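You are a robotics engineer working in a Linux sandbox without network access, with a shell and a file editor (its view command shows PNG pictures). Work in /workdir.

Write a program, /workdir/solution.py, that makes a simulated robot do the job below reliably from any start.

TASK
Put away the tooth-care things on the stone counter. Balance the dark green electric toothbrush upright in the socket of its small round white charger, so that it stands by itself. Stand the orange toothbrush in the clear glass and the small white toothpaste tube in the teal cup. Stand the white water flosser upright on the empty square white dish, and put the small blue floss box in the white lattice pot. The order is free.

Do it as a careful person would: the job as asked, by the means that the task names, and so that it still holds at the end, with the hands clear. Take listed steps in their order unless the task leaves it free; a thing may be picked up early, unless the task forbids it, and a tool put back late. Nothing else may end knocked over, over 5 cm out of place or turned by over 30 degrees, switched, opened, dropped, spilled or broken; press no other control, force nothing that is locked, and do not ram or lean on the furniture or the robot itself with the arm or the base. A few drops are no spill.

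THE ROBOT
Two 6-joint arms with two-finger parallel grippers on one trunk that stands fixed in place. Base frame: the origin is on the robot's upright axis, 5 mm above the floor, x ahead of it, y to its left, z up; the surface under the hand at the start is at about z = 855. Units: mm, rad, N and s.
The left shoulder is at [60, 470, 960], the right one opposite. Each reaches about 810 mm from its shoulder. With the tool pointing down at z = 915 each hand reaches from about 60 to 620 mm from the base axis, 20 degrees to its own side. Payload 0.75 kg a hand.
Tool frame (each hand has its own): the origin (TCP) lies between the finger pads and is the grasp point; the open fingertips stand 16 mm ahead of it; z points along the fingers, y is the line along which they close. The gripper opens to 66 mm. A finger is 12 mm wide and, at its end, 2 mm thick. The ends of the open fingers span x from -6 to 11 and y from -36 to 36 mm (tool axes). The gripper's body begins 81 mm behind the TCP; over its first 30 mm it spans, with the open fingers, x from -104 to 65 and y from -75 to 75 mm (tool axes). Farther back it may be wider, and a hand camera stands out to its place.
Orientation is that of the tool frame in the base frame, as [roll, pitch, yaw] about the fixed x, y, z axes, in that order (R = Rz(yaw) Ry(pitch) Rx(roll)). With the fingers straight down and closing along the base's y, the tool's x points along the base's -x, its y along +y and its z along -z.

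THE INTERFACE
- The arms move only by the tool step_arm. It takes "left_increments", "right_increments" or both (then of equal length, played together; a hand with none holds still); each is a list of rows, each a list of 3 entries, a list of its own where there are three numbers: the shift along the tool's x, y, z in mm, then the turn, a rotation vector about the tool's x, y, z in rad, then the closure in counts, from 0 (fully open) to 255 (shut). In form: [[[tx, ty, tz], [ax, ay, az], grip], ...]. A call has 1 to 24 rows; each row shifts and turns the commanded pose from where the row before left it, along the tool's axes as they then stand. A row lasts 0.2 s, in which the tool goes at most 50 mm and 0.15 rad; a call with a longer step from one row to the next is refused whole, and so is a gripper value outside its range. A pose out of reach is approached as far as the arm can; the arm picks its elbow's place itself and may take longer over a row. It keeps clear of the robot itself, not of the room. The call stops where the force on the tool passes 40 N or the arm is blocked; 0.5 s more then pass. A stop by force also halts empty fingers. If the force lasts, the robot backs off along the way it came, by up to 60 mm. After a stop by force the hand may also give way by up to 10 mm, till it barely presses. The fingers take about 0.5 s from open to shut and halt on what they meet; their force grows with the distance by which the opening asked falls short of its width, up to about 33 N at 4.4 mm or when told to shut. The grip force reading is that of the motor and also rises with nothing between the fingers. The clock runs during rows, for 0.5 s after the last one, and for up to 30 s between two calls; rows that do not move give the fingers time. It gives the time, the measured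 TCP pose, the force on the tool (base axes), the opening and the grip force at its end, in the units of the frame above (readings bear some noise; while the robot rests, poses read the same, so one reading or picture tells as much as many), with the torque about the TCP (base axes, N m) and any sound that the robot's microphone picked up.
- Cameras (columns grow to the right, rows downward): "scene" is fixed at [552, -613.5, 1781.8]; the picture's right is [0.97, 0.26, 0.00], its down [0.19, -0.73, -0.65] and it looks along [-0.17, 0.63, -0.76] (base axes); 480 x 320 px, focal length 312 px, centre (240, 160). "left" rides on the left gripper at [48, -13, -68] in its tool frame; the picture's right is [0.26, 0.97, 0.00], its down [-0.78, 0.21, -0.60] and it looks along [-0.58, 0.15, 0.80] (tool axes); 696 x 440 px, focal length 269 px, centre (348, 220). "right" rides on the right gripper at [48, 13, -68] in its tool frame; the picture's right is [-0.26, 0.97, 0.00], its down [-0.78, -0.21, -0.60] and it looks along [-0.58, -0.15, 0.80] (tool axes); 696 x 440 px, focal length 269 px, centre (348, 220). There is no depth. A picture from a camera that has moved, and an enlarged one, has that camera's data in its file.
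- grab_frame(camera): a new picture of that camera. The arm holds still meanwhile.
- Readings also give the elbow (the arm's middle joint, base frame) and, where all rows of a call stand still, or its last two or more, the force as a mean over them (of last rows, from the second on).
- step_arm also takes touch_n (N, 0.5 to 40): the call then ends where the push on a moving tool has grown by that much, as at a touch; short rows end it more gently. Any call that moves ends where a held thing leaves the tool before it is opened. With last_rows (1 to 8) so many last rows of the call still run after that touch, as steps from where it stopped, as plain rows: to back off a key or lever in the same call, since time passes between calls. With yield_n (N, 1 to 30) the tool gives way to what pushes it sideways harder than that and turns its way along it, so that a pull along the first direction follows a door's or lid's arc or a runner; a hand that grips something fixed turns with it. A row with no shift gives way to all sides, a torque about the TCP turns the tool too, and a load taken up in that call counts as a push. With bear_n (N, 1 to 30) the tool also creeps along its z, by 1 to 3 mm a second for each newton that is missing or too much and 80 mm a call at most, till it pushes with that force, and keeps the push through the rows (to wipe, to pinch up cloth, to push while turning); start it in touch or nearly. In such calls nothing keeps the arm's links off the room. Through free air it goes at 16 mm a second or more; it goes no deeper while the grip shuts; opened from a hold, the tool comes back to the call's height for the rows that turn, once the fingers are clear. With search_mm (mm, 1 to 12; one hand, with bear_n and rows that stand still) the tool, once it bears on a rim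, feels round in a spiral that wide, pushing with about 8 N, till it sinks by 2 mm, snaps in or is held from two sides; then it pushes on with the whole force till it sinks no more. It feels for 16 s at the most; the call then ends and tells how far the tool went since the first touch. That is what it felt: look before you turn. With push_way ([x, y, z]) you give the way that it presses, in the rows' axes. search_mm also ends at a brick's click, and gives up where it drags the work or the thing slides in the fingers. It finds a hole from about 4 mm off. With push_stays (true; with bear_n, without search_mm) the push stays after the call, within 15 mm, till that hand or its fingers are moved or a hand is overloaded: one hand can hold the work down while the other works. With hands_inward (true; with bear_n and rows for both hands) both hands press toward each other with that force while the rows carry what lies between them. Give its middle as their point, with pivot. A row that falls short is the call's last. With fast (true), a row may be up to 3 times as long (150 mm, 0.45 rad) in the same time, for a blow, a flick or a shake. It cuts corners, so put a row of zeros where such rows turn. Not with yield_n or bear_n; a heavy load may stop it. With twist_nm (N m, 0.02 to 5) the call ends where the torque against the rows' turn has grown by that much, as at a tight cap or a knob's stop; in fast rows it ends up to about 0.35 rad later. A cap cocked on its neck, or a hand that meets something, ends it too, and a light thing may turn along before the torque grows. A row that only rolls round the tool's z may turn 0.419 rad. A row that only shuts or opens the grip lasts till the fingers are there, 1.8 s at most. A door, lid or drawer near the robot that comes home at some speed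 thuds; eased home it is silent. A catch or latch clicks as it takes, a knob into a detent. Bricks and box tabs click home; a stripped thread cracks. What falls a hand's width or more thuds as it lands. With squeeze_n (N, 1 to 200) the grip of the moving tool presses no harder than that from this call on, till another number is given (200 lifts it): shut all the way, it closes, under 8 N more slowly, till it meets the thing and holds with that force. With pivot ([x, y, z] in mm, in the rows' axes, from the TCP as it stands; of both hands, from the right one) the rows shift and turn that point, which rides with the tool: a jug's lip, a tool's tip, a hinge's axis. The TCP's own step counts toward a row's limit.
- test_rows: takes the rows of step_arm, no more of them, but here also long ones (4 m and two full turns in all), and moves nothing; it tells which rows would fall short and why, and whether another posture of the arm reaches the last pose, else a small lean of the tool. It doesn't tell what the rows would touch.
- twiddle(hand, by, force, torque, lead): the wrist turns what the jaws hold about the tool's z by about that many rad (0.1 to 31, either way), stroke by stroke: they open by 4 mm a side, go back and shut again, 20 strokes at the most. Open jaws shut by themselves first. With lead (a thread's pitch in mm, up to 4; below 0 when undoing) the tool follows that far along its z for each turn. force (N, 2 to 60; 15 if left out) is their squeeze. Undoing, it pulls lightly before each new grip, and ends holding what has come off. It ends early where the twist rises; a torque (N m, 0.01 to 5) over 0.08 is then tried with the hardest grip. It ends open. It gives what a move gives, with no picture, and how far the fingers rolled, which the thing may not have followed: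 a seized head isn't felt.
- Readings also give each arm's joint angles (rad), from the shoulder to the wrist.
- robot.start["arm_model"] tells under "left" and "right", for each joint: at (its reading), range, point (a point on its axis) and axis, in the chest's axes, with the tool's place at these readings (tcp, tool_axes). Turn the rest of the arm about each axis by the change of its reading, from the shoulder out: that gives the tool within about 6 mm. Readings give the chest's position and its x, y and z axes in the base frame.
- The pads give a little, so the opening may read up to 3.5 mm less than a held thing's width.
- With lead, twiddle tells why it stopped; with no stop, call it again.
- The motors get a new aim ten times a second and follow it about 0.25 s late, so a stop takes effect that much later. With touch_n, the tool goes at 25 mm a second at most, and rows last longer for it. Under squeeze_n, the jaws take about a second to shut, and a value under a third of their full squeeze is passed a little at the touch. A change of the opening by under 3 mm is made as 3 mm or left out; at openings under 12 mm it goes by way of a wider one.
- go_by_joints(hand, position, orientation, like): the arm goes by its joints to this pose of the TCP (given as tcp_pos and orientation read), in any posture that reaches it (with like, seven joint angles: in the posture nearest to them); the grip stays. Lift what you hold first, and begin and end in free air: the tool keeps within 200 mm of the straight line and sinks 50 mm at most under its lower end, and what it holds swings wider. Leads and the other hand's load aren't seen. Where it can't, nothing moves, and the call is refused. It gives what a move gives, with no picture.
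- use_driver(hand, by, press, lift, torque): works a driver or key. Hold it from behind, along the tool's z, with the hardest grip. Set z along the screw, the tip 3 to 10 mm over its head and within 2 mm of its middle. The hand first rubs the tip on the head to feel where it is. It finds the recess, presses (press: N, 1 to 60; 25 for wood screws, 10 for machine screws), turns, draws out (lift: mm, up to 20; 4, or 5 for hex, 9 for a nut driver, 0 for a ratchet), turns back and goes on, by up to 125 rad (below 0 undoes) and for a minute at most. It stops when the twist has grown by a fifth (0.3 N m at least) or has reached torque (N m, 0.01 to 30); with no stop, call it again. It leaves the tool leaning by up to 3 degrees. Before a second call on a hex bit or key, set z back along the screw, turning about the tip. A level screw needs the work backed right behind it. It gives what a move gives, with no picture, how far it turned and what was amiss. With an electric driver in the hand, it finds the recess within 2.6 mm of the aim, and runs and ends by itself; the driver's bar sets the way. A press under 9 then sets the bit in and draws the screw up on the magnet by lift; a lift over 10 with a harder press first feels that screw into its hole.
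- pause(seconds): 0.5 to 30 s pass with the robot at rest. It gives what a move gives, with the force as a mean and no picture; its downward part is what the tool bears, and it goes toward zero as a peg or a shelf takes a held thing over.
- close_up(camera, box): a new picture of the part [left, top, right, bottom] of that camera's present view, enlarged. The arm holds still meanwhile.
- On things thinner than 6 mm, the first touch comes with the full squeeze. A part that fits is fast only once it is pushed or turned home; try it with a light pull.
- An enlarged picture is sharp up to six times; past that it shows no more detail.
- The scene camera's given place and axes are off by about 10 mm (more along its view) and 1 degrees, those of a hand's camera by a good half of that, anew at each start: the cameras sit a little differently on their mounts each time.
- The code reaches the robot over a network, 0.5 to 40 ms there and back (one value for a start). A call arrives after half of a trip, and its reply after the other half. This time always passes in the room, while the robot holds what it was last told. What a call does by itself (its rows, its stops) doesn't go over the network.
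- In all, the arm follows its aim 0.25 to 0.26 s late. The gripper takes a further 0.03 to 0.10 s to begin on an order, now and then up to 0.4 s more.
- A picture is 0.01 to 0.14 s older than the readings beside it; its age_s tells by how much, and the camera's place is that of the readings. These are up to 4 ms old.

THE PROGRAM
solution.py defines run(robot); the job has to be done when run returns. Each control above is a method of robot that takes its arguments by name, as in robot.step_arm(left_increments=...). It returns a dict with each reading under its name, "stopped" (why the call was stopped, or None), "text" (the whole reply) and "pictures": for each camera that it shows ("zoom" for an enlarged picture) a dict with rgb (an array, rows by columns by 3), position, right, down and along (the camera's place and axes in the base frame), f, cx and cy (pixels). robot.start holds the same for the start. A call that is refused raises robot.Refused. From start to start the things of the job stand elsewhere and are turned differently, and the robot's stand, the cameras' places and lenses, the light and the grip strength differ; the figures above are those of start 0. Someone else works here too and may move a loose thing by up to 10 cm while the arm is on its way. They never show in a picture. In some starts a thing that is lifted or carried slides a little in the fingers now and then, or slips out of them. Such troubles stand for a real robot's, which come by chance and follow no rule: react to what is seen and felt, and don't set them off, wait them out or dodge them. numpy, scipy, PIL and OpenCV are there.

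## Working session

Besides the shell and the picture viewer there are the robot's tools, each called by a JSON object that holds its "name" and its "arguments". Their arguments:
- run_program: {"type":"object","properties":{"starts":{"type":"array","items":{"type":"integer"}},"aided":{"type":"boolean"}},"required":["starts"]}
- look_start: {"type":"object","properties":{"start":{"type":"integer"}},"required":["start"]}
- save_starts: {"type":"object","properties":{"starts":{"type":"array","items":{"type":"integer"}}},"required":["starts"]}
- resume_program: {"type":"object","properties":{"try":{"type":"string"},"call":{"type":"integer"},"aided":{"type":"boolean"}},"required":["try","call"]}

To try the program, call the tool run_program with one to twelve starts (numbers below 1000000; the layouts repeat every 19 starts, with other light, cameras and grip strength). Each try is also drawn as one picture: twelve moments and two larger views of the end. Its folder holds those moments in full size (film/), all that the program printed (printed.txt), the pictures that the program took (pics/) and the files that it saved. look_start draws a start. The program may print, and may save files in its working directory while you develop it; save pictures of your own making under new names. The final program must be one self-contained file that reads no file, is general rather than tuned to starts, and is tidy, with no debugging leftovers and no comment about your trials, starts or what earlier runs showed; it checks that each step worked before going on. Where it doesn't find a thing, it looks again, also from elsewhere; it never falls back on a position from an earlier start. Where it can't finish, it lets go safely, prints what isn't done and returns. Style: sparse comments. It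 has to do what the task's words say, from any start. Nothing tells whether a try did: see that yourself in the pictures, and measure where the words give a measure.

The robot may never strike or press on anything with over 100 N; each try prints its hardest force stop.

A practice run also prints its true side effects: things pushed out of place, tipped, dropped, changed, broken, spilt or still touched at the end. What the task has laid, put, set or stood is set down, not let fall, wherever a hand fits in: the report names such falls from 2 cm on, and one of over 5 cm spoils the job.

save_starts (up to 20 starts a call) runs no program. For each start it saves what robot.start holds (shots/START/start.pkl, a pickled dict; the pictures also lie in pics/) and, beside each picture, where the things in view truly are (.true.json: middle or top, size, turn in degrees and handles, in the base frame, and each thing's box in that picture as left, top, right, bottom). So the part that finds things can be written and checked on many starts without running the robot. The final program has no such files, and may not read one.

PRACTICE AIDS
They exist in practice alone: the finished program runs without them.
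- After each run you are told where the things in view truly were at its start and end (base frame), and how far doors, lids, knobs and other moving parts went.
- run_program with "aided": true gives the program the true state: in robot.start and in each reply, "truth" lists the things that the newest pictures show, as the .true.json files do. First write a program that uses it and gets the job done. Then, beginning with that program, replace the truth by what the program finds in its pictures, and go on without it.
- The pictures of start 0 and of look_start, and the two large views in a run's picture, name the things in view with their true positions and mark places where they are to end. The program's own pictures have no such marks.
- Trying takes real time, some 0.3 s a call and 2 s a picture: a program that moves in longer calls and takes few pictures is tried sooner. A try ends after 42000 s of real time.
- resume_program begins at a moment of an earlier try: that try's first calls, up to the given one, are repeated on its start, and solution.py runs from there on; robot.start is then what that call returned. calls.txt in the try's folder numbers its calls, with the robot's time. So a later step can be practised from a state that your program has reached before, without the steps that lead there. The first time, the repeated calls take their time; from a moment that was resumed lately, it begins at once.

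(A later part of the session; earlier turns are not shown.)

```bash
cd /workdir && cat src/f_plan.py src/g_rig.py
```

```text
# ---------------------------------------------------------------- planning

def strewn(points, step):
    """Points about `step` apart on the surface of a convex body."""
    hull = ConvexHull(points)
    weights = np.array([(i, j, 20 - i - j) for i in range(21) for j in range(21 - i)]) / 20
    cloud = np.r_[points[hull.vertices], (weights @ points[hull.simplices]).reshape(-1, 3)]
    return cloud[np.unique((cloud / step).round(), axis=0, return_index=True)[1]]


HAND_POINTS = np.concatenate([strewn(part.points, 17) for part in HAND_PARTS])
FINGER_POINTS = strewn(finger(1), 7)
FOREARM_POINTS = rings(*[(z, 36) for z in range(120, 331, 35)], sides=6)
APPROACH, LIFT, LOW_CLUTTER, HIGH_CLUTTER, DEAD_END = 55., 25., 32., 160., 50.
Plan = collections.namedtuple('Plan', 'cost arm grasp width holder goal')


def finger_points(opening):
    one = FINGER_POINTS + np.multiply.outer(opening, [0, .5, 0])[..., None, :]
    return np.concatenate([one, one * [1, -1, 1]], -2)


def surface_points(thing):
    return np.concatenate([strewn(part.points, 9) for part in thing.parts])


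def wide_open(width):
    return np.minimum(width + 24, FULL_OPENING)


def ajar(width):
    return np.minimum(width + 4.5, FULL_OPENING)


def squeezed(gap, least, ample):
    return np.where(gap < least, np.inf, 3 * ((ample - gap).clip(0) / (ample - least)) ** 2)


class Room:
    """What the arms keep clear of. Whatever lies beyond the things of the job is taken to be tall."""

    def __init__(self, z, things, arms, views):
        self.z, self.things, self.arms = z, things, arms
        self.area = area = Area(z, np.array([100, -900]), np.array([960, 900]), 4.)
        votes = np.zeros((*area.shape, 2), np.float32)
        for view in views:
            free = view.unblocked()
            stony = norm(chroma(blur(view.rgb, 1.)) - view.tint, axis=-1) < .13
            layers = blur(cv2.merge([stony * (view.rgb[..., 0] > 45) * free, free]), 1.)
            votes += area.flat(view, layers, 0) * area.sharpness(view)[..., None]
        covered = (votes[..., 0] < .3 * (votes[..., 1] + .02)).astype(np.uint8)
        for thing in self.placed():
            covered[self.inside(apply(thing.pose, thing.points)) > -14] = 0
        covered = cv2.morphologyEx(covered, cv2.MORPH_OPEN, np.ones((3, 3), np.uint8))
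        self.bare = cv2.distanceTransform(1 - covered, cv2.DIST_L2, 5) * area.cell
        self.among = self.inside([thing.place for thing in self.placed()])
        patches = cv2.connectedComponents(covered)[1]
        covered[np.isin(patches, patches[:45])] = 0
        self.from_low = cv2.distanceTransform(1 - covered, cv2.DIST_L2, 5) * area.cell
        places = np.array([thing.place for thing in self.placed()])
        self.from_high = 60 + self.inside(np.r_[places, places * [.6, 0, 1] - [0, 900, 0], places * [.6, 0, 1] + [0, 900, 0]])
        self.wall = max(places[:, 1].max() + 200, 630)

    def inside(self, points):
        return -outside_by(planes_of(swollen(np.multiply(points, [1, 1, 0]), 1) * [1, 1, 1e5]),
                           np.dstack([self.area.cells, np.zeros(self.area.shape)]))

    def placed(self, *but):
        return [thing for thing in self.things if thing.pose is not None and thing not in but]

    def gap(self, points, things, hollow=False):
        """For each set of points, its least distance from the things."""
        low, high = points.min(-2), points.max(-2)
        gap = np.full(points.shape[:-2], 30.)
        for thing in things:
            corners = apply(thing.pose, thing.points)
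            near = ((low < corners.max(0) + 30) & (high > corners.min(0) - 30)).all(-1)
            if near.any():
                gap[near] = np.minimum(gap[near], thing.distance(points[near], hollow).min(-1))
        return gap

    def cells(self, points):
        ij = ((points[..., :2] - self.area.corner) / self.area.cell).astype(int).clip(0, np.subtract(self.area.shape, 1))
        return ij[..., 0], ij[..., 1]

    def clutter_gap(self, points):
        at, height = self.cells(points), points[..., 2] - self.z
        return np.minimum(np.maximum(self.from_low[at], height - LOW_CLUTTER),
                          np.maximum(self.from_high[at], height - HIGH_CLUTTER)).min(-1)

    def frame_gap(self, arm, points):
        """The least distance from the counter, the wall and the arm's own base."""
        base = np.maximum(norm(points[..., :2] - arm.shoulder[:2], axis=-1) - 100, points[..., 2] - arm.shoulder[2] - 90)
        return np.min([points[..., 2] - self.z, self.wall - points[..., 1], base], (0, -1))

    def arm_gap(self, arm, points):
        other = self.arms[1 - self.arms.index(arm)]
        hand = apply(other.pose, [[0, 0, -80], [0, 0, -HAND]])
        return norm(points[..., ::5, None, :] - hand, axis=-1).min((-2, -1)) - 115

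    def crowding(self, arm, ways, opening, close, load=None):
        """The cost of each row of tool poses. The fingers may come very near the thing `close`."""
        hand, fingers = apply(ways, HAND_POINTS), apply(ways, finger_points(opening)[..., None, :, :])
        others = self.placed(close, load)
        close = [close] if close else []
        cost = (squeezed(np.minimum(self.gap(hand, others), self.frame_gap(arm, hand)), 6, 28)
                + squeezed(self.gap(hand, close), 6, 20) + squeezed(self.gap(fingers, others), 3, 20)
                + squeezed(self.gap(fingers, close, hollow=True), 1, 7) + (10 - self.clutter_gap(hand)).clip(0) / 10)
        return cost.max(-1)


def strain(arm, ways):
    """The cost of the postures for each row of tool poses."""
    q, spare = arm.posture(ways)
    swing = np.abs(np.diff(q, axis=-2)).max((-2, -1))
    cost = 12 * (.3 - spare.min(-1)).clip(0) ** 2 + swing ** 2 + .03 * (q[..., 0, 3::2] ** 2).sum(-1)
    cost += 100 * (STRETCHED - q[..., 2].min(-1)).clip(0) ** 2
    return np.where((spare.min(-1) > 0) & (swing < 1.2), cost, np.inf)


def seated(goal, holder):
    """A goal as a pose in the room; without a holder it is one already."""
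    return shifted(goal, holder.pose[:3, 3] + holder.floor * UP) if holder else goal


def toward(arm, poses):
    return unit((arm.shoulder - poses[..., :3, 3]) * [1, 1, 0])


def raised(arm, thing, poses, height):
    height = np.asarray(height)[..., None]
    tilt = turns(np.cross(UP, toward(arm, poses)) * np.interp(height, *thing.entry))
    return frame(tilt @ poses[..., :3, :3], poses[..., :3, 3] + height * UP)


def rise(thing, poses, holder):
    """How far the thing has to be lifted from these poses to be clear of the holder."""
    lowest = apply(poses, thing.points)[..., 2].min(-1)
    return np.maximum(holder.pose[2, 3] + holder.rim * holder.scale + 22 - lowest, LIFT) if holder else LIFT + 0 * lowest


def way_out(T, height):
    """The poses by which the open hand leaves: back along the fingers, but straight up out of a deep holder."""
    out = np.where(np.asarray(height)[..., None] > 0, unit(UP - .5 * T[..., :3, 2]), -T[..., :3, 2])
    return [shifted(T, out * share * APPROACH) for share in (.25, .5, 1)]


def picks(room, arm, thing):
    grasps, widths, costs = thing.grasps()
    T = thing.pose @ grasps
    sunk = (room.z + 1 - apply(T, finger_points(wide_open(widths)))[..., 2].min(-1)).clip(0)
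    T = shifted(T, sunk[:, None] * UP)
    ways = np.stack([backed(T, APPROACH), backed(T, APPROACH / 2), T, shifted(T, LIFT * UP)], 1)
    costs = costs + strain(arm, ways) + np.where(sunk < 3, sunk / 5, np.inf)
    for failed in thing.failed_grasps:
        costs += 2 * np.exp(-2 * ((T[:, :3, :3] - failed[:3, :3]) ** 2).sum((1, 2)))
    ok = np.flatnonzero(np.isfinite(costs))
    costs[ok] += room.crowding(arm, ways[ok, :3], wide_open(widths[ok]), thing)
    return [Plan(costs[k], arm, inv(thing.pose) @ T[k], widths[k], None, None) for k in np.argsort(costs) if costs[k] < np.inf]


def puts(room, thing, plans, holder, goals, costs):
    """Completes the plans by a goal each, the cheapest first."""
    poses, options, ready = seated(goals, holder), [], []
    descents = {arm: [raised(arm, thing, poses, share * rise(thing, poses, holder)) for share in (1, .6, .3)]
                for arm in room.arms}
    for plan in plans:
        T = poses @ plan.grasp
        ways = np.stack([*descents[plan.arm] @ plan.grasp, T, *way_out(T, depth_in(holder, T))], 1)
        change = plan.arm.posture(ways[:, 0])[0] - plan.arm.posture(thing.pose @ plan.grasp)[0]
        swing = np.maximum(np.abs(change).max(-1), np.abs(change[:, 3] + change[:, 5]) - 1)
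        least = plan.cost + costs + strain(plan.arm, ways) + np.where(swing < 3, swing ** 2 / 8, np.inf)
        ok = np.flatnonzero(np.isfinite(least))
        fingers = apply(T[ok], finger_points(ajar(plan.width)))
        tight = squeezed(room.gap(fingers, [holder] if holder else [], hollow=True), 3.5, 7)
        options += [(least[k] + t, plan, goals[k], ways[k]) for k, t in zip(ok, tight) if t < np.inf]
    for count, (cost, plan, goal, way) in enumerate(sorted(options, key=lambda option: option[0])):
        while ready and ready[0].cost <= cost + count / 300:
            yield ready.pop(0)
        cost += room.crowding(plan.arm, way, ajar(plan.width), holder, thing)
        if cost < np.inf:
            ready = sorted(ready + [plan._replace(cost=cost, holder=holder, goal=goal)], key=lambda p: p.cost)
    yield from ready


def depth_in(holder, T):
    return holder.pose[2, 3] + holder.rim + 10 - T[..., 2, 3] if holder else 0 * T[..., 2, 3]


def free_poses(room, thing, rests):
    """Resting poses on a few roomy spots of the counter, and their costs."""
    space = np.min([room.bare * 2, room.among * 3 + 200, np.full(room.area.shape, 150)]
                   + [norm(room.area.cells - other.place[:2], axis=-1) for other in room.placed(thing)], 0)
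    space -= norm(room.area.cells - thing.place[:2], axis=-1) / 12
    poses = []
    for _ in range(4):
        spot = room.area.cells[np.unravel_index(space.argmax(), space.shape)]
        space[norm(room.area.cells - spot, axis=-1) < 70] = -np.inf
        poses += [thing.resting(rot_z(rad(yaw)) @ rest, *spot, room.z) for rest in rests for yaw in ALL_ROUND[::2]]
    poses = np.array(poses)
    points = apply(poses, surface_points(thing))
    gap = np.minimum(room.gap(points, room.placed(thing)), room.bare[room.cells(points)].min(1))
    return poses, squeezed(gap, 12, 30) + norm(apply(poses, [thing.middle])[:, 0] - thing.place, axis=1) / 300


def cheapest(plans):
    return min(filter(None, plans), key=lambda plan: plan.cost, default=None)


def direct_plan(room, thing, holder):
    return next(puts(room, thing, [p for arm in room.arms for p in picks(room, arm, thing)], holder, *thing.goals()), None)


def detour(room, thing, holder):
    """A move to a free spot from where the thing can be taken better; its cost includes the rest of the way."""
    start, options = thing.pose, []
    grips = [p for arm in room.arms for p in picks(room, arm, thing)]
    for rest in thing.rests:
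        firsts = itertools.islice(puts(room, thing, grips, None, *free_poses(room, thing, [rest])), 400)
        distinct = {plan.goal.tobytes(): plan for plan in reversed(list(firsts))}
        for first in sorted(distinct.values(), key=lambda plan: plan.cost)[:14]:
            thing.pose = first.goal
            second = direct_plan(room, thing, holder)
            thing.pose = start
            options.append(first._replace(cost=first.cost + 4 + (second.cost if second else DEAD_END)))
    return cheapest(options)


def joint_line(arm, a, b, level=None):
    """Postures from a to b, or None; `level` is a direction in the tool frame that keeps pointing up."""
    Q = np.linspace(a, b, int(np.abs((b - a) * [1, 1, .8, .4, .4, .3]).max() / .025) + 2)
    if level is None:
        return Q
    T = arm.tool(Q)
    tilt = np.cross(T[:, :3, :3] @ level, UP)
    T[:, :3, :3] = turns(tilt - np.linspace(tilt[0], tilt[-1], len(T))) @ T[:, :3, :3]
    Q, spare = arm.posture(T)
    return Q if spare.min() > -.03 and np.abs(np.diff(Q, axis=0)).max() < .25 and norm(tilt, axis=1).max() < .7 else None


def route(room, arm, goal, opening, load=None, grasp=None):
    """A clear way to the posture `goal`, found among a few dozen postures on the way, or None."""
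    start, rng = arm.q, np.random.default_rng(0)
    ends = arm.tool(np.array([start, goal]))
    own = np.r_[HAND_POINTS, finger_points(opening)]
    level = None
    if load:
        own = np.r_[own, apply(inv(grasp), surface_points(load))]
        level = grasp[2, :3] if lean(ends @ inv(grasp)).max() < .4 else None

    def gaps(Q):
        _, fore, T = arm.links(Q, arm.base())
        points = np.concatenate([apply(T, own), apply(fore, FOREARM_POINTS)], 1)
        return (np.c_[room.gap(points, room.placed(load)), room.frame_gap(arm, points) + 5, room.clutter_gap(points) + 10,
                      room.arm_gap(arm, points)],
                norm(T[:, None, :3, 3] - ends[:, :3, 3], axis=-1))

    at_ends = gaps(np.array([start, goal]))[0]

    def clear(Q, margin):
        gap, distances = gaps(Q)
        return (gap > np.minimum((at_ends - 2 + margin / 150 * distances[..., None]).min(1), margin)).all(1)

    share = rng.uniform(-.3, 1.3, (600, 1)).clip(0, 1)
    T = arm.tool(start + share * (goal - start))
    if level is not None:
        T = frame(turns(np.cross(T[:, :3, :3] @ level, UP)) @ T[:, :3, :3], np.c_[1 - share, share] @ ends[:, :3, 3])
    offsets = rng.uniform([-200, -140, 0], [80, 140, 260], (600, 3)) * rng.uniform(.3, 1, (600, 1)) ** 2
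    offsets[::3, :2] = offsets[::3, 2:] * rng.uniform(0, .7, (200, 1)) * toward(arm, T[::3])[:, :2]
    Q, spare = arm.posture(shifted(T, offsets))
    Q = Q[(spare > 0) & (Q[:, 2] > min(STRETCHED, start[2], goal[2]) - .05)]
    for margin, count in (24, 90), (14, 150), (7, 250):
        nodes = np.r_[[start, goal], Q[:count][clear(Q[:count], margin)]]
        places = arm.tool(nodes)[:, :3, 3]
        lengths = norm(places[:, None] - places, axis=-1) + 60 * norm(nodes[:, None] - nodes, axis=-1) + 40
        lines = {}
        while len(lines) < 3 * count:
            before = dijkstra(lengths, indices=1, return_predecessors=True)[1]
            if before[0] < 0:
                break
            i, way = 0, []
            while i != 1:
                j = before[i]
                if (i, j) not in lines:
                    line = joint_line(arm, nodes[i], nodes[j], level)
                    lines[i, j] = line if line is not None and clear(line, margin).all() else None
                if lines[i, j] is None:
                    lengths[i, j] = lengths[j, i] = np.inf
                    lengths[max(i, j)] += 10
                    break
                way.append(lines[i, j])
                i = j
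            else:
                return np.concatenate(way)
    return None


# ---------------------------------------------------------------- moving and looking

SWEEP = np.array([[.99, -.35, 1.67, -.12, 1.26, .21], [.65, -.1, 1.41, -.08, 1.32, -1.17], [-.16, .42, .91, 1., 1.65, -2.7],
                  [-.33, .23, 1.08, .78, 1.81, -2.2], [-.3, -.52, 1.72, .38, 1.66, -.7], [-.14, -.6, 1.83, .38, 1.53, .81],
                  [-.09, -.5, 1.81, .99, 1.42, 1.49], [1.31, -.36, 1.63, -.5, 1.49, 2.38]])
HOME = np.array([0, -.4, 1.6, 0, 1.6, 0])


class Setback(Exception):
    """A step did not work out."""


def closure(opening):
    return int(round(255 * (1 - opening / FULL_OPENING)))


def paced(arm, Q, speed):
    """One posture for each row along the path Q, easing in and out; `speed` is in mm a row."""
    places = arm.tool(Q)[:, :3, 3]
    steps = np.maximum(norm(np.diff(places, axis=0), axis=1), 220 * norm(np.diff(Q, axis=0), axis=1)) / speed
    way = np.r_[0, np.cumsum(steps + 1e-9)]
    count = int(way[-1] + min(way[-1], 2)) + 1
    rate = np.minimum(np.minimum(np.arange(count), np.arange(count)[::-1]) + .7, 2.5)
    return np.stack([np.interp(np.cumsum(rate) / rate.sum() * way[-1], way, q) for q in Q.T], 1)


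class Rig:
    def __init__(self, robot):
        self.robot = robot
        self.arms = [Arm(name, robot.start) for name in ('left', 'right')]
        self.scene = View(robot.start['pictures']['scene'], self.arms)
        self.stone, self.tints, self.calibration = None, {}, {}

    def other(self, arm):
        return self.arms[1 - self.arms.index(arm)]

    def play(self, postures, **options):
        """Sends rows of motor angles, for one arm or both."""
        rows = {arm: [row for target in targets for row in arm.rows_to(target)] for arm, targets in postures.items()}
        count = max(map(len, rows.values()))
        for arm, own in rows.items():
            own += [[[0, 0, 0], [0, 0, 0], arm.closure]] * (count - len(own))
        for first in range(0, count, 24):
            batch = {arm.name + '_increments': own[first:first + 24] for arm, own in rows.items()}
            try:
                reply = self.robot.step_arm(**batch, **options)
                self.read(reply)
            except self.robot.Refused as refusal:
                reply = {'stopped': f'the move was refused: {refusal}'}
            if reply['stopped']:
                for arm in self.arms:
                    arm.assume_at_rest()
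                raise Setback(reply['stopped'])

    def read(self, reply):
        for arm in self.arms:
            arm.update(reply)

    def follow(self, paths, speed=32., **options):
        self.play({arm: paced(arm, np.r_[[arm.target + arm.offset], Q[1:]], speed) - arm.offset
                   for arm, Q in paths.items()}, **options)

    def swing(self, goals):
        self.follow({arm: joint_line(arm, arm.q, q) for arm, q in goals.items()})
        for arm in goals:
            if not arm.aligned:
                self.realign(arm)

    def slide(self, arm, *poses, speed=9., **options):
        way = [arm.tool(arm.target + arm.offset)]
        for T in poses:
            way += between(way[-1], T, 3, .02)
        Q, spare = arm.posture(np.array(way))
        if spare.min() < -.1 or np.abs(np.diff(Q, axis=0)).max() > .3:
            raise Setback('out of reach')
        self.follow({arm: Q}, speed, **options)

    def settle(self, arm, within=1.5, point=(0, 0, 0), rounds=4):
        """Makes up for what the joints fall short by, for a point of the tool frame, but not against an obstacle."""
        for _ in range(rounds):
            miss = arm.shortfall(point)
            if norm(miss) < within or (norm(miss) > 8 and miss[2] < 4):
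                break
            J = (apply(arm.tool(arm.q + 1e-4 * np.eye(6)[:3]), [point])[:, 0] - apply(arm.pose, point)).T / 1e-4
            steps = np.linalg.solve(J.T @ J + 3000 * np.eye(3), J.T @ miss)
            for j in np.flatnonzero(np.abs(steps) * norm(J, axis=0) > .35 * norm(miss)):
                arm.trim[int(arm.drag[j] > 0), j] += np.clip(.8 * steps[j], -.012, .012)
                arm.drag[j] = np.sign(steps[j])
            self.play({arm: [arm.target]})

    def grip(self, arm, opening, squeeze=200.):
        arm.closure = closure(opening)
        self.play({arm: [arm.target] * 2}, squeeze_n=squeeze)

    def realign(self, arm):
        """Makes the commanded pose a known one, as is needed at the start and after a stop."""
        T = arm.reading(arm.aim)
        with contextlib.suppress(self.robot.Refused):
            self.read(self.robot.go_by_joints(
                hand=arm.name, position=T[:3, 3].tolist(), like=np.insert(arm.aim, 2, 0).tolist(),
                orientation=Rotation.from_matrix(T[:3, :3]).as_euler('xyz').tolist()))
            arm.command, arm.aligned = T, True

    def enlarged(self, view, low, high):
        picture = self.robot.close_up(camera=view.arm.name if view.arm else 'scene',
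                                      box=np.r_[low, high].astype(float).tolist())['pictures']['zoom']
        part = View(picture, self.arms, view.arm)
        part.T, part.tint = view.T, view.tint
        return part

    def close_up(self, view, points, margin=30.):
        u = view.project(points) + .5
        needed = np.ptp(u, axis=0) + 2 * margin * view.f / view.depth(points).mean()
        half = view.size / 2 * np.clip((needed / view.size).max(), 1 / 6, 1)
        middle = np.clip((u.min(0) + u.max(0)) / 2, half, view.size - half)
        return self.enlarged(view, middle - half, middle + half)

    def overview(self):
        """The scene camera's view of the counter, four times enlarged."""
        whole = View(self.robot.start['pictures']['scene'], self.arms)
        (w, h), counter = whole.size, grid(range(260, 960, 20), range(-900, 900, 20), (855, 1100)).reshape(-1, 3)
        whole.rgb = np.zeros((4 * h, 4 * w, 3), np.uint8)
        whole.f, whole.centre, whole.T, whole.tint = 4 * whole.f, 4 * whole.centre + 1.5, self.scene.T, self.scene.tint
        for i, j in np.unique(self.scene.project(counter[self.scene.shows(counter)]) * 4 // (w, h), axis=0).astype(int):
            corner = np.array([i * w, j * h]) / 4
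            whole.rgb[j * h:(j + 1) * h, i * w:(i + 1) * w] = self.enlarged(self.scene, corner, corner + (w / 4, h / 4)).rgb
        return whole

    def hand_view(self, arm):
        """A new picture; the stone in it also corrects the arm's joint offsets."""
        view = View(self.robot.grab_frame(camera=arm.name)['pictures'][arm.name], self.arms, arm)
        if self.stone:
            view.tint = self.tints[arm]
            found = self.stone.locate(view) or self.stone.locate(view, (True, False), 8., .03)
            if found:
                def errors(x):
                    return self.calibration[arm] + np.r_[x * rad([.1, .15, .15, .3, .3, .3]), np.zeros(12)]
                pixels, points = found
                weight = min(1., np.sqrt(40 / len(points)))
                arm.errors = errors(least_squares(
                    lambda x: np.r_[weight * (view.project(points, arm.camera(view.motors, errors(x))) - pixels).ravel(), x],
                    np.zeros(6), loss='soft_l1').x)
                view.T = arm.camera(view.motors, arm.errors)
            view.found = found
        return view

    def look(self, *spots):
        """Both hands' views, and close-ups of each set of points from all cameras."""
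        wide = [self.hand_view(arm) for arm in self.arms]
        groups = []
        for points in spots:
            groups.append([])
            for view in wide + [self.scene]:
                if view.shows(points).any():
                    far = view.depth(points).min() > .5 * view.f
                    groups[-1].append(self.close_up(view, points) if far else view)
        return wide, groups

    def survey(self, x=320., z=1200., spots=(450, 270, 90)):
        views = []
        for left, right in zip(spots, spots[::-1]):
            self.swing({arm: arm.posture(frame(pointing(0, rad(62)), [x, y, z]))[0]
                        for arm, y in zip(self.arms, (left, -right))})
            views += map(self.hand_view, self.arms)
        self.swing({arm: HOME for arm in self.arms})
        return views

    def calibrate(self):
        overview, views = self.overview(), []
        for arm in self.arms:
            arm.closure = 245
        for motors in SWEEP:
            self.swing({arm: motors for arm in self.arms})
            views += map(self.hand_view, self.arms)
        self.swing({arm: HOME for arm in self.arms})
        views += self.survey()
        self.stone, placed = calibrate(overview, self.scene.T, 855., self.arms, views)
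        spots = grid(range(430, 600, 12), range(-500, 500, 12), [self.stone.z]).reshape(-1, 3)
        seen = collections.defaultdict(list)
        for view in [overview] + views:
            u, v = view.project(spots[view.shows(spots)]).astype(int).T
            seen[view.arm].append(chroma(view.rgb[v, u][view.smooth_stone()[v, u] > 0]))
        self.tints = {camera: np.median(np.concatenate(tints), 0) for camera, tints in seen.items()}
        for view in [overview, self.scene] + views:
            view.tint = self.tints[view.arm]
        self.scene.T = overview.T
        self.calibration = {arm: arm.errors for arm in self.arms}
        return [overview] + placed
```

```bash
cd /workdir && cat src/h_job.py
```

```text
# ---------------------------------------------------------------- keeping track of the things

COUNTER = np.array([280, -700]), np.array([780, 720])
VANTAGES = [(320, 1200, (450, 270, 90)), (400, 1230, (490, 320, 150)), (280, 1170, (400, 220, 40))]
LOOSE = np.array([.15, .15, .15, 5, 5, 3, 1e-6])
PINCH = combinations((0, 4, 8), [0], range(-20, 16, 5)).T
FAIR_FIT = .55


def outline(thing):
    return apply(thing.pose, thing.points)


def best(scored):
    return max(scored, key=lambda pair: pair[0])


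class Tracker:
    def __init__(self, rig, things, views):
        self.rig, self.things, self.z = rig, things, rig.stone.z
        self.match = {}  # how well each thing's shape matched when it was first found
        self.stowed = set()
        for vantage in VANTAGES[1:] + [None]:
            for thing in things:
                if thing.pose is None:
                    self.discover(thing, views)
            if vantage and len(self.match) < len(things):
                views = views + rig.survey(*vantage)
        self.first_views, self.first_poses = views, {thing: thing.pose for thing in self.match}

    def discover(self, thing, views):
        for rests in [thing.rests] if thing.rests is ON_SIDE else [thing.rests[:1], thing.rests]:
            likeness, pose, form, scale = search(thing, rests, views, self.things, self.z, *COUNTER, measure=True)
            note('discover', thing.name, likeness, form, scale)
            if likeness > thing.least_likeness:
                self.match[thing], thing.pose = likeness, pose
                return thing.shape_as(form, 1 + 2 * thing.size_spread * np.tanh((scale - 1) / thing.size_spread / 2))

    def mistaken(self, thing, pose, likeness):
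        """Whether what looks like the thing was there already while the thing stood elsewhere."""
        if norm(apply(pose - self.first_poses[thing], thing.middle)) < thing.radius:
            return False
        sighting = Sighting(thing, pose, self.first_views, [], 1.5, 45.)
        return sighting.likeness(sighting.best_shift(pose, level_shifts(3, 1))[1]) > .7 * likeness

    def find(self, thing, views, near=None, least=FAIR_FIT):
        """Seeks a thing that has been moved; the first of the views is an overview."""
        now, then = views[0], self.first_views[0]
        same = norm(chroma(blur(now.rgb, 2.)) - chroma(blur(then.rgb, 2.)), axis=-1) < .06
        now.unchanged = cv2.erode(same * then.unblocked((part, self.first_poses[thing]) for part in thing.parts),
                                  np.ones((7, 7)))
        box = COUNTER if near is None else (near[:2] - 125, near[:2] + 125)
        likeness, pose, *_ = search(thing, thing.rests, views, self.things, self.z, *box, mistaken=self.mistaken)
        pose is not None and note('find', thing, pose, views, likeness, self.match[thing])
        if likeness < least * self.match[thing]:
            return False
        thing.pose = pose
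        return True

    def refit(self, thing, views):
        """Corrects a resting thing's pose. Returns how well it fits (about 1 at best), or None if it is out of sight."""
        pose = thing.pose
        if lean(pose) < .1:
            pose = frame(turn(np.cross(pose[:3, 2], UP)) @ pose[:3, :3], np.r_[pose[:2, 3], self.z])
        sighting = Sighting(thing, pose, views, self.things, .6)
        _, pose = sighting.best_shift(pose, level_shifts(8, 1), .004)
        pose, _ = sighting.fit(pose, freedom(thing, pose), (2.5, 1.5))
        support, sight = sighting.support(pose)
        fit = support / self.match[thing] if sight > .35 else None
        (len(views) < 4 and views[0].arm and not hasattr(thing, 'rim') or support < .7 * self.match[thing]) and note('refit', thing, pose, views, support, sight)
        if fit and fit > FAIR_FIT:
            thing.pose = pose
        return fit

    def refit_held(self, arm, thing, views):
        """Follows a thing that may have slid or swung between the pads."""
        sighting = Sighting(thing, thing.pose, views, self.things, .6, 45.)
        pads = arm.pose @ frame(p=(PAD + TIP) / 2)
        slides = level_shifts(24, 2)[:, [0, 2, 1]] @ pads[:3, :3].T
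        pinch = apply(arm.pose, PINCH) - slides[:, None]
        for swings in range(-10, 11, 5), range(-60, 61, 5):
            guesses = []
            for swing in rad(swings):
                swung = pads @ frame(rot_y(swing)) @ inv(pads)
                gaps = thing.distance(apply(inv(swung), pinch)).min(1)
                score, pose = sighting.best_shift(swung @ thing.pose, slides[gaps < max(gaps.min(), 0) + 2], .003)
                guesses.append((score - .15 * abs(swing), pose))
            pose, _ = sighting.fit(best(guesses)[1], np.array([.04, .15, .05, 3, 1, 3, 1e-6]), (4., 2.5, 1.5), pads)
            support, sight = sighting.support(pose)
            if support > .75 * self.match[thing]:
                break
        note('held', thing, pose, views, support, sight)
        if sight > .6:
            if support < .35 * self.match[thing]:
                raise Setback('it is not seen in the fingers')
            thing.pose = pose

    def shows_through_mouth(self, thing, holder, views):
        disc = level_shifts(40, 2)
        points = apply(holder.pose, disc[norm(disc, axis=1) < holder.mouth - 6] + thing.shows_at * UP)
        shares = []
        for view in views:
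            seen = in_sight(points, view, solids_of(other for other in self.things if other is not thing))
            if seen.mean() > .6 and unit(view.T[:3, 3] - points[0])[2] > .5:
                shares.append(thing.covers(view.cut(points, 5, .7), points[seen]).mean())
        note('mouth', thing.name, *shares)
        return bool(max(shares) > .035) if shares else None

    def in_holder(self, thing, holder, views):
        """Whether the thing is seen on the holder's floor; None if no camera sees into it."""
        if thing.shows_at:
            return self.shows_through_mouth(thing, holder, views)
        floor = seated(np.eye(4), holder)
        sighting = Sighting(thing, floor, views, self.things, .8, 70., 5)

        def guesses():
            if thing.pose is not None:
                yield thing.pose
            for tilt in thing.leans:
                yaws = ALL_ROUND[::6] if tilt and thing.symmetry else [0]
                poses = [thing.resting(rot_z(rad(toward)) @ rot_y(tilt) @ rot_z(rad(yaw)), *floor[:3, 3])
                         for toward in (ALL_ROUND if thing.symmetry else [0]) for yaw in yaws]
                yield best(sighting.best_shift(pose, level_shifts(27, 3)) for pose in poses)[1]

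        for pose in guesses():
            pose, _ = sighting.fit(pose, LOOSE, (7., 4., 2.5, 1.5))
            support, sight = sighting.support(pose)
            points = apply(inv(floor) @ pose, thing.points)
            foot = points[points[:, 2] < points[:, 2].min() + 4].mean(0)
            note('in', thing, pose, views, support, sight, foot)
            if (support > .6 * self.match[thing] and sight > .25 and norm(foot[:2]) < holder.mouth
                    and points[:, 2].min() < holder.rim / 5 + 2 and lean(pose) < max(thing.leans) + .15):
                thing.pose = pose
                return True
        return False

    def stow(self, thing):
        self.stowed.add(thing)
        if thing.shows_at:
            thing.pose = None

    def review(self, *but):
        """Looks whether all that stands on the counter is still in its place; returns the things that are not."""
        views, moved = [self.rig.overview()] + self.rig.look()[0], []
        for thing in self.things:
            if thing.pose is not None and thing not in but and thing not in self.stowed:
                before = thing.place
                fit = self.refit(thing, views)
                if fit is not None and fit < .85:
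                    self.find(thing, views, before, max(fit + .05, FAIR_FIT))
                if norm(thing.place - before) > 5:
                    moved.append(thing)
        note('review', [t.name for t in moved])
        return moved

    def recount(self, holders):
        """Looks over the whole counter from above, and from elsewhere while anything is missing."""
        views, missing = [self.rig.overview()], sorted(self.match, key=lambda thing: thing in holders)
        for vantage in VANTAGES:
            views += self.rig.survey(*vantage)
            missing = [thing for thing in missing if not self.place_of(thing, holders.get(thing), views)]
            if not missing:
                break
        for thing in missing:
            thing.pose = None
        note('recount', [t.name for t in missing])

    def place_of(self, thing, holder, views):
        fit = 0.
        if thing.pose is not None and thing not in self.stowed and outline(thing)[:, 2].min() < self.z + 3:
            fit = self.refit(thing, views) or 0.
        if fit > .85:
            return True
        if holder and holder.pose is not None:
            inside = self.in_holder(thing, holder, views)
            if inside or (inside is None and thing in self.stowed):
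                self.stow(thing)
                return True
        self.stowed.discard(thing)
        return self.find(thing, views, least=max(fit + .05, FAIR_FIT)) or fit > FAIR_FIT


# ---------------------------------------------------------------- one thing's way

class Transfer:
    def __init__(self, rig, tracker, room, thing, plan):
        self.rig, self.tracker, self.room, self.thing, self.plan = rig, tracker, room, thing, plan
        self.arm, self.grasp, self.taken_at = plan.arm, None, None

    def way(self, arm, T, opening):
        load = self.thing if self.grasp is not None and arm is self.arm else None
        way = route(self.room, arm, arm.posture(T)[0], opening, load, self.grasp)
        if way is None:
            raise Setback('there is no clear way')
        return way

    def go(self, arm, T, opening):
        self.rig.follow({arm: self.way(arm, T, opening)})

    def post_watcher(self):
        """Brings the idle hand to where its camera sees both ends of the way."""
        arm, watcher, room = self.arm, self.rig.other(self.arm), self.room
        ends = np.array([self.thing.pose, seated(self.plan.goal, self.plan.holder)])
        spots = ends[:, :3, 3] + 20 * UP
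        places = combinations((250, 330, 410), watcher.side * np.arange(40, 520, 60), room.z + np.array([200, 330])).T
        T = np.array([watcher.looking(place, spots.mean(0) + 60 * UP) for place in places])
        busy = arm.posture(ends @ self.plan.grasp)[0]
        _, fore, hand = arm.links(np.r_[busy, [arm.q]], arm.base())
        innermost = (watcher.side * np.concatenate([apply(hand, HAND_POINTS), apply(fore, FOREARM_POINTS)], 1)[..., 1]).max()
        cost = strain(watcher, np.stack([T, T], 1)) + room.crowding(watcher, T[:, None], 0., None)
        cost += squeezed((watcher.side * apply(T, np.r_[HAND_POINTS, finger_points(0.)])[..., 1]).min(1) - innermost, 70, 160)
        eyes = (T @ watcher.mount)[:, :3, 3]
        standing = [(part, thing.pose) for thing in room.placed(self.thing, self.plan.holder) for part in thing.parts]
        for spot, q, weight in zip(spots, busy, (1, 2)):
            hidden = np.any([np.less(*stretch_inside(part.planes - [0, 0, 0, 15], apply(inv(S), eyes), apply(inv(S), spot)))
                             for part, S in arm.solids(q) + standing if part.distance(apply(inv(S), spot)) > 16], 0)
            cost += weight * (2 * hidden + norm(eyes - spot, axis=1) / 400
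                              + (unit(eyes - spot) @ unit(self.rig.scene.T[:3, 3] - spot)) ** 4)
        watcher.closure = closure(3)
        self.go(watcher, T[cost.argmin()] if cost.min() < np.inf else watcher.tool(HOME), 3.)

    def reach(self):
        """Brings the open fingers around the thing. False if something has been moved meanwhile."""
        rig, arm, thing, plan = self.rig, self.arm, self.thing, self.plan
        arm.closure = closure(wide_open(plan.width))
        self.go(arm, backed(thing.pose @ plan.grasp, APPROACH), wide_open(plan.width))
        if self.tracker.review():
            return False
        for distance in 22, 0:
            before = thing.place
            _, (views,) = rig.look(outline(thing))
            if (self.tracker.refit(thing, views) or 0) < FAIR_FIT:
                raise Setback('it is not where it was')
            if norm(thing.place - before) > 5:
                return False
            rig.slide(arm, backed(thing.pose @ plan.grasp, distance), speed=5 + distance / 5)
            rig.settle(arm)
            if norm(arm.shortfall()) > 6:
                raise Setback('the hand is held up on its way')
        return True

    def grab(self):
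        rig, arm, thing = self.rig, self.arm, self.thing
        rig.grip(arm, 0, thing.squeeze)
        note('gripped', arm.opening, self.plan.width)
        if abs(arm.opening - self.plan.width) > 5 or arm.opening < SHUT:
            rig.grip(arm, wide_open(self.plan.width))
            raise Setback('the fingers missed it')
        self.plan = self.plan._replace(width=arm.opening)
        self.grasp, self.taken_at, arm.load = inv(thing.pose) @ arm.pose, arm.pose, thing.load
        self.lift()

    def lift(self, height=LIFT):
        self.rig.slide(self.arm, shifted(self.arm.pose, height * UP))

    def holding(self):
        return self.grasp is not None and self.arm.opening > max(SHUT, self.plan.width / 4)

    def watch(self):
        """Looks at the thing in the hand and at its holder; returns how far its foot is from the goal."""
        thing, holder = self.thing, self.plan.holder
        if not self.holding():
            raise Setback('it slipped out')
        thing.pose = self.arm.pose @ inv(self.grasp)
        _, (views, *more) = self.rig.look(*[outline(t) for t in (thing, holder) if t])
        self.tracker.refit_held(self.arm, thing, views)
        self.grasp = inv(thing.pose) @ self.arm.pose
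        fit = self.tracker.refit(holder, more[0]) if holder else None
        if fit is not None and fit < .7 and holder not in self.tracker.review(thing) and fit < .4:
            raise Setback(f'the {holder.name} is not where it was')
        note('miss', (thing.pose - self.goal())[:3, 3])
        return (thing.pose - self.goal())[:3, 3]

    def goal(self, height=0.):
        return raised(self.arm, self.thing, seated(self.plan.goal, self.plan.holder), height)

    def aim_for(self, holder):
        """Chooses the goal anew for the grasp as it now is; without a holder, on the counter."""
        goals = self.thing.goals() if holder else free_poses(self.room, self.thing, self.thing.rests)
        plan = next(puts(self.room, self.thing, [self.plan._replace(cost=0, grasp=self.grasp)], holder, *goals), None)
        if plan is None:
            raise Setback('it cannot be set down as it is held')
        self.plan = plan

    def bring(self, pose, speed=9., within=1.5):
        self.rig.slide(self.arm, pose @ self.grasp, speed=speed)
        self.rig.settle(self.arm, within, inv(self.grasp)[:3, 3])

    def carry(self, pose):
        """Goes in legs, short ones near the counter, and stops where the thing has shifted in the fingers."""
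        if outline(self.thing)[:, 2].min() < self.room.z + 10:
            self.lift()
        way, grasp = self.way(self.arm, pose @ self.grasp, self.plan.width), self.grasp
        points = apply(self.arm.tool(way) @ inv(grasp), self.thing.points)
        legs = np.cumsum(norm(np.diff(points.mean(1), axis=0), axis=1)
                         / np.where(points[1:, :, 2].min(1) < self.room.z + 45, 45, 150))
        ends = np.searchsorted(legs, np.linspace(0, legs[-1], int(legs[-1]) + 2)[1:]) + 1
        for first, last in zip([0, *ends], ends):
            if first:
                self.watch()
            if differ(grasp, self.grasp, 6, .12):
                break
            self.rig.follow({self.arm: way[first:last + 1]}, 20.)

    def hover(self):
        """Carries the thing to above its goal."""
        place = self.goal()
        for tolerance in np.linspace(2, 5, 10):
            self.watch()
            if differ(self.grasp, self.plan.grasp, 4, .08) or differ(place, self.goal(), 5, .08):
                self.aim_for(self.plan.holder)
                place = self.goal()
            above = self.goal(rise(self.thing, self.goal(), self.plan.holder))
            distance, angle = apart(above, self.thing.pose)
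            if norm((self.thing.pose - above)[:2, 3]) < tolerance and distance < 12 and angle < .03 * tolerance:
                return
            if distance > 16 or angle > .12:
                self.carry(above)
            else:
                self.bring(above)
        raise Setback('it does not come to rest above its goal')

    def enter_socket(self):
        """Dips the lower edge of the tilted foot into the socket and draws it against the wall."""
        rim = self.plan.holder.rim - self.plan.holder.floor
        back = toward(self.arm, self.thing.pose)
        start, *way = [shifted(self.goal(height), shift * back)
                       for height, shift in [(rim + 9, -3), (rim - 2, -3), (rim - 4, 2.5), (rim - 9, 1), (3, 0)]]
        for _ in range(4):
            self.bring(start, 6., 1.2)
            self.watch()
            if norm((self.thing.pose - start)[:2, 3]) < 1.5:
                break
        self.rig.slide(self.arm, *[T @ self.grasp for T in way], speed=2.5)

    def lower(self):
        """True once the thing has come down to its goal."""
        holder = self.plan.holder
        if isinstance(holder, Charger):
            self.enter_socket()
        else:
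            height = max(rise(self.thing, self.goal(), holder) - 70, 12)
            self.bring(self.goal(height), 7., 2.)
            if norm(self.watch() - height * UP) > 9:
                return False
        if holder and self.thing.shows_at:
            self.bring(self.goal(1), 5., 2.)
            return apart(self.arm.pose, self.goal() @ self.grasp)[0] < 7
        self.rig.slide(self.arm, self.goal(-2) @ self.grasp, speed=3.)
        for _ in range(3):
            self.rig.settle(self.arm, 3.5, inv(self.grasp)[:3, 3], rounds=1)
            short = self.watch()[2]
            if not 2.5 < short < 9:
                break
        return short < (9 if holder and holder.rim > 20 else 4)

    def let_go(self):
        rig, arm, room = self.rig, self.arm, self.room
        openings = np.linspace(wide_open(self.plan.width), ajar(self.plan.width), 5)
        gaps = room.gap(apply(arm.pose, finger_points(openings)), room.placed(self.thing), hollow=True)
        arm.drag, arm.trim, arm.target = 0 * arm.drag, 0 * arm.trim, arm.motors
        self.grasp, arm.load = None, 0
        rig.grip(arm, openings[np.argmax(gaps.clip(max=5))])
        rig.slide(arm, *way_out(arm.pose, depth_in(self.plan.holder, arm.pose)), speed=6.)

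    def set_down(self):
        for _ in range(5):
            self.hover()
            if self.lower():
                return self.let_go()
            self.rig.slide(self.arm, self.goal(rise(self.thing, self.goal(), self.plan.holder)) @ self.grasp)
        raise Setback('it does not go down to its goal')

    def carry_out(self):
        tracker, thing = self.tracker, self.thing
        self.post_watcher()
        if self.reach():
            self.grab()
            self.set_down()
            holder = self.plan.holder
            _, (views,) = self.rig.look(np.r_[outline(thing), outline(holder or thing)])
            if holder and tracker.in_holder(thing, holder, views):
                tracker.stow(thing)
            elif holder or (tracker.refit(thing, views) or 0) < FAIR_FIT:
                raise Setback('it is not seen where it was set down')
        retire(self.rig, self.room, self.arm)

    def set_aside(self):
        self.watch()
        self.aim_for(None)
        self.set_down()

    def put_back(self):
        lowest = apply(self.taken_at @ inv(self.grasp), self.thing.points)[:, 2].min()
        T = shifted(self.taken_at, np.clip(self.room.z - lowest, 0, 15) * UP)
        self.go(self.arm, shifted(T, LIFT * UP), self.plan.width)
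        self.rig.slide(self.arm, T, speed=3.)
        self.let_go()

    def abandon(self):
        """Sets down what is still held: on a free spot, or else where it was taken."""
        for resort in [self.set_aside] * 2 + [self.put_back] * 4 + [self.let_go]:
            if not self.arm.aligned:
                with contextlib.suppress(Setback):
                    self.lift()
                self.rig.realign(self.arm)
            if not self.holding():
                break
            with contextlib.suppress(Setback):
                resort()
        self.arm.load = 0


def retire(rig, room, arm):
    """Takes a hand out of the way."""
    for _ in range(3):
        with contextlib.suppress(Setback):
            way = route(room, arm, HOME, arm.opening)
            if way is not None:
                return rig.follow({arm: way})
            rig.slide(arm, shifted(arm.pose, 50 * unit(UP - .5 * arm.pose[:3, 2])))
    rig.swing({arm: HOME})


# ---------------------------------------------------------------- the job

def next_step(room, tasks):
    """The first thing that is not hindered by those still to be put away, else the easiest, with its plan."""
    options = []
    for thing, holder in tasks:
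        plan = direct_plan(room, thing, holder)
        if plan and plan.cost < 3:
            return thing, plan
        cleared = copy.copy(room)
        cleared.things = room.placed(*[other for other, _ in tasks if other is not thing])
        later = direct_plan(cleared, thing, holder)
        note('plan', thing.name, plan and plan.cost, later and later.cost)
        hindered = later and (plan is None or later.cost < plan.cost - 2)
        if not hindered and (plan is None or plan.cost > 7):
            plan = cheapest([plan, detour(room, thing, holder)])
        if plan and plan.cost < DEAD_END and not hindered:
            return thing, plan
        options.append((thing, holder, plan))
    plans = {thing: plan or detour(room, thing, holder) for thing, holder, plan in options}
    plan = cheapest(plans.values())
    return next(((thing, plan) for thing in plans if plans[thing] is plan), None) if plan else None


def put_away(rig, tracker, room, holders):
    attempts, counted = collections.Counter(), False
    while True:
        step = next_step(room, [(thing, holder) for thing, holder in holders.items()
                                if thing not in tracker.stowed and attempts[thing] < 8
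                                and thing.pose is not None and holder.pose is not None])
        if step is None and counted:
            return
        counted = False
        if step:
            thing, plan = step
            attempts[thing] += 1
            transfer, approach = Transfer(rig, tracker, room, thing, plan), thing.pose @ plan.grasp
            try:
                transfer.carry_out()
                continue
            except Setback as setback:
                print(f'{thing.name}: {setback}')
                note('SETBACK', thing.name, setback)
                thing.failed_grasps.append(approach)
                transfer.abandon()
        for arm in sorted(rig.arms, key=lambda arm: arm.pose[2, 3]):
            retire(rig, room, arm)
        tracker.recount(holders)
        counted = True


def run(robot):
    things = cup, electric, orange, box, flosser, pot, dish, tube, charger, glass = [
        kind() for kind in (Cup, ElectricBrush, OrangeBrush, FlossBox, Flosser, Pot, Dish, Tube, Charger, Glass)]
    holders = {electric: charger, tube: cup, box: pot, orange: glass, flosser: dish}
    rig, tracker = Rig(robot), None
    try:
        views = rig.calibrate()
        tracker = Tracker(rig, things, views)
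        put_away(rig, tracker, Room(rig.stone.z, things, rig.arms, views), holders)
    except Setback as setback:
        print(f'Stopped: {setback}')
    for thing, holder in holders.items():
        if not tracker or thing not in tracker.stowed:
            print(f'Not done: the {thing.name} is not seen in the {holder.name}.')
```

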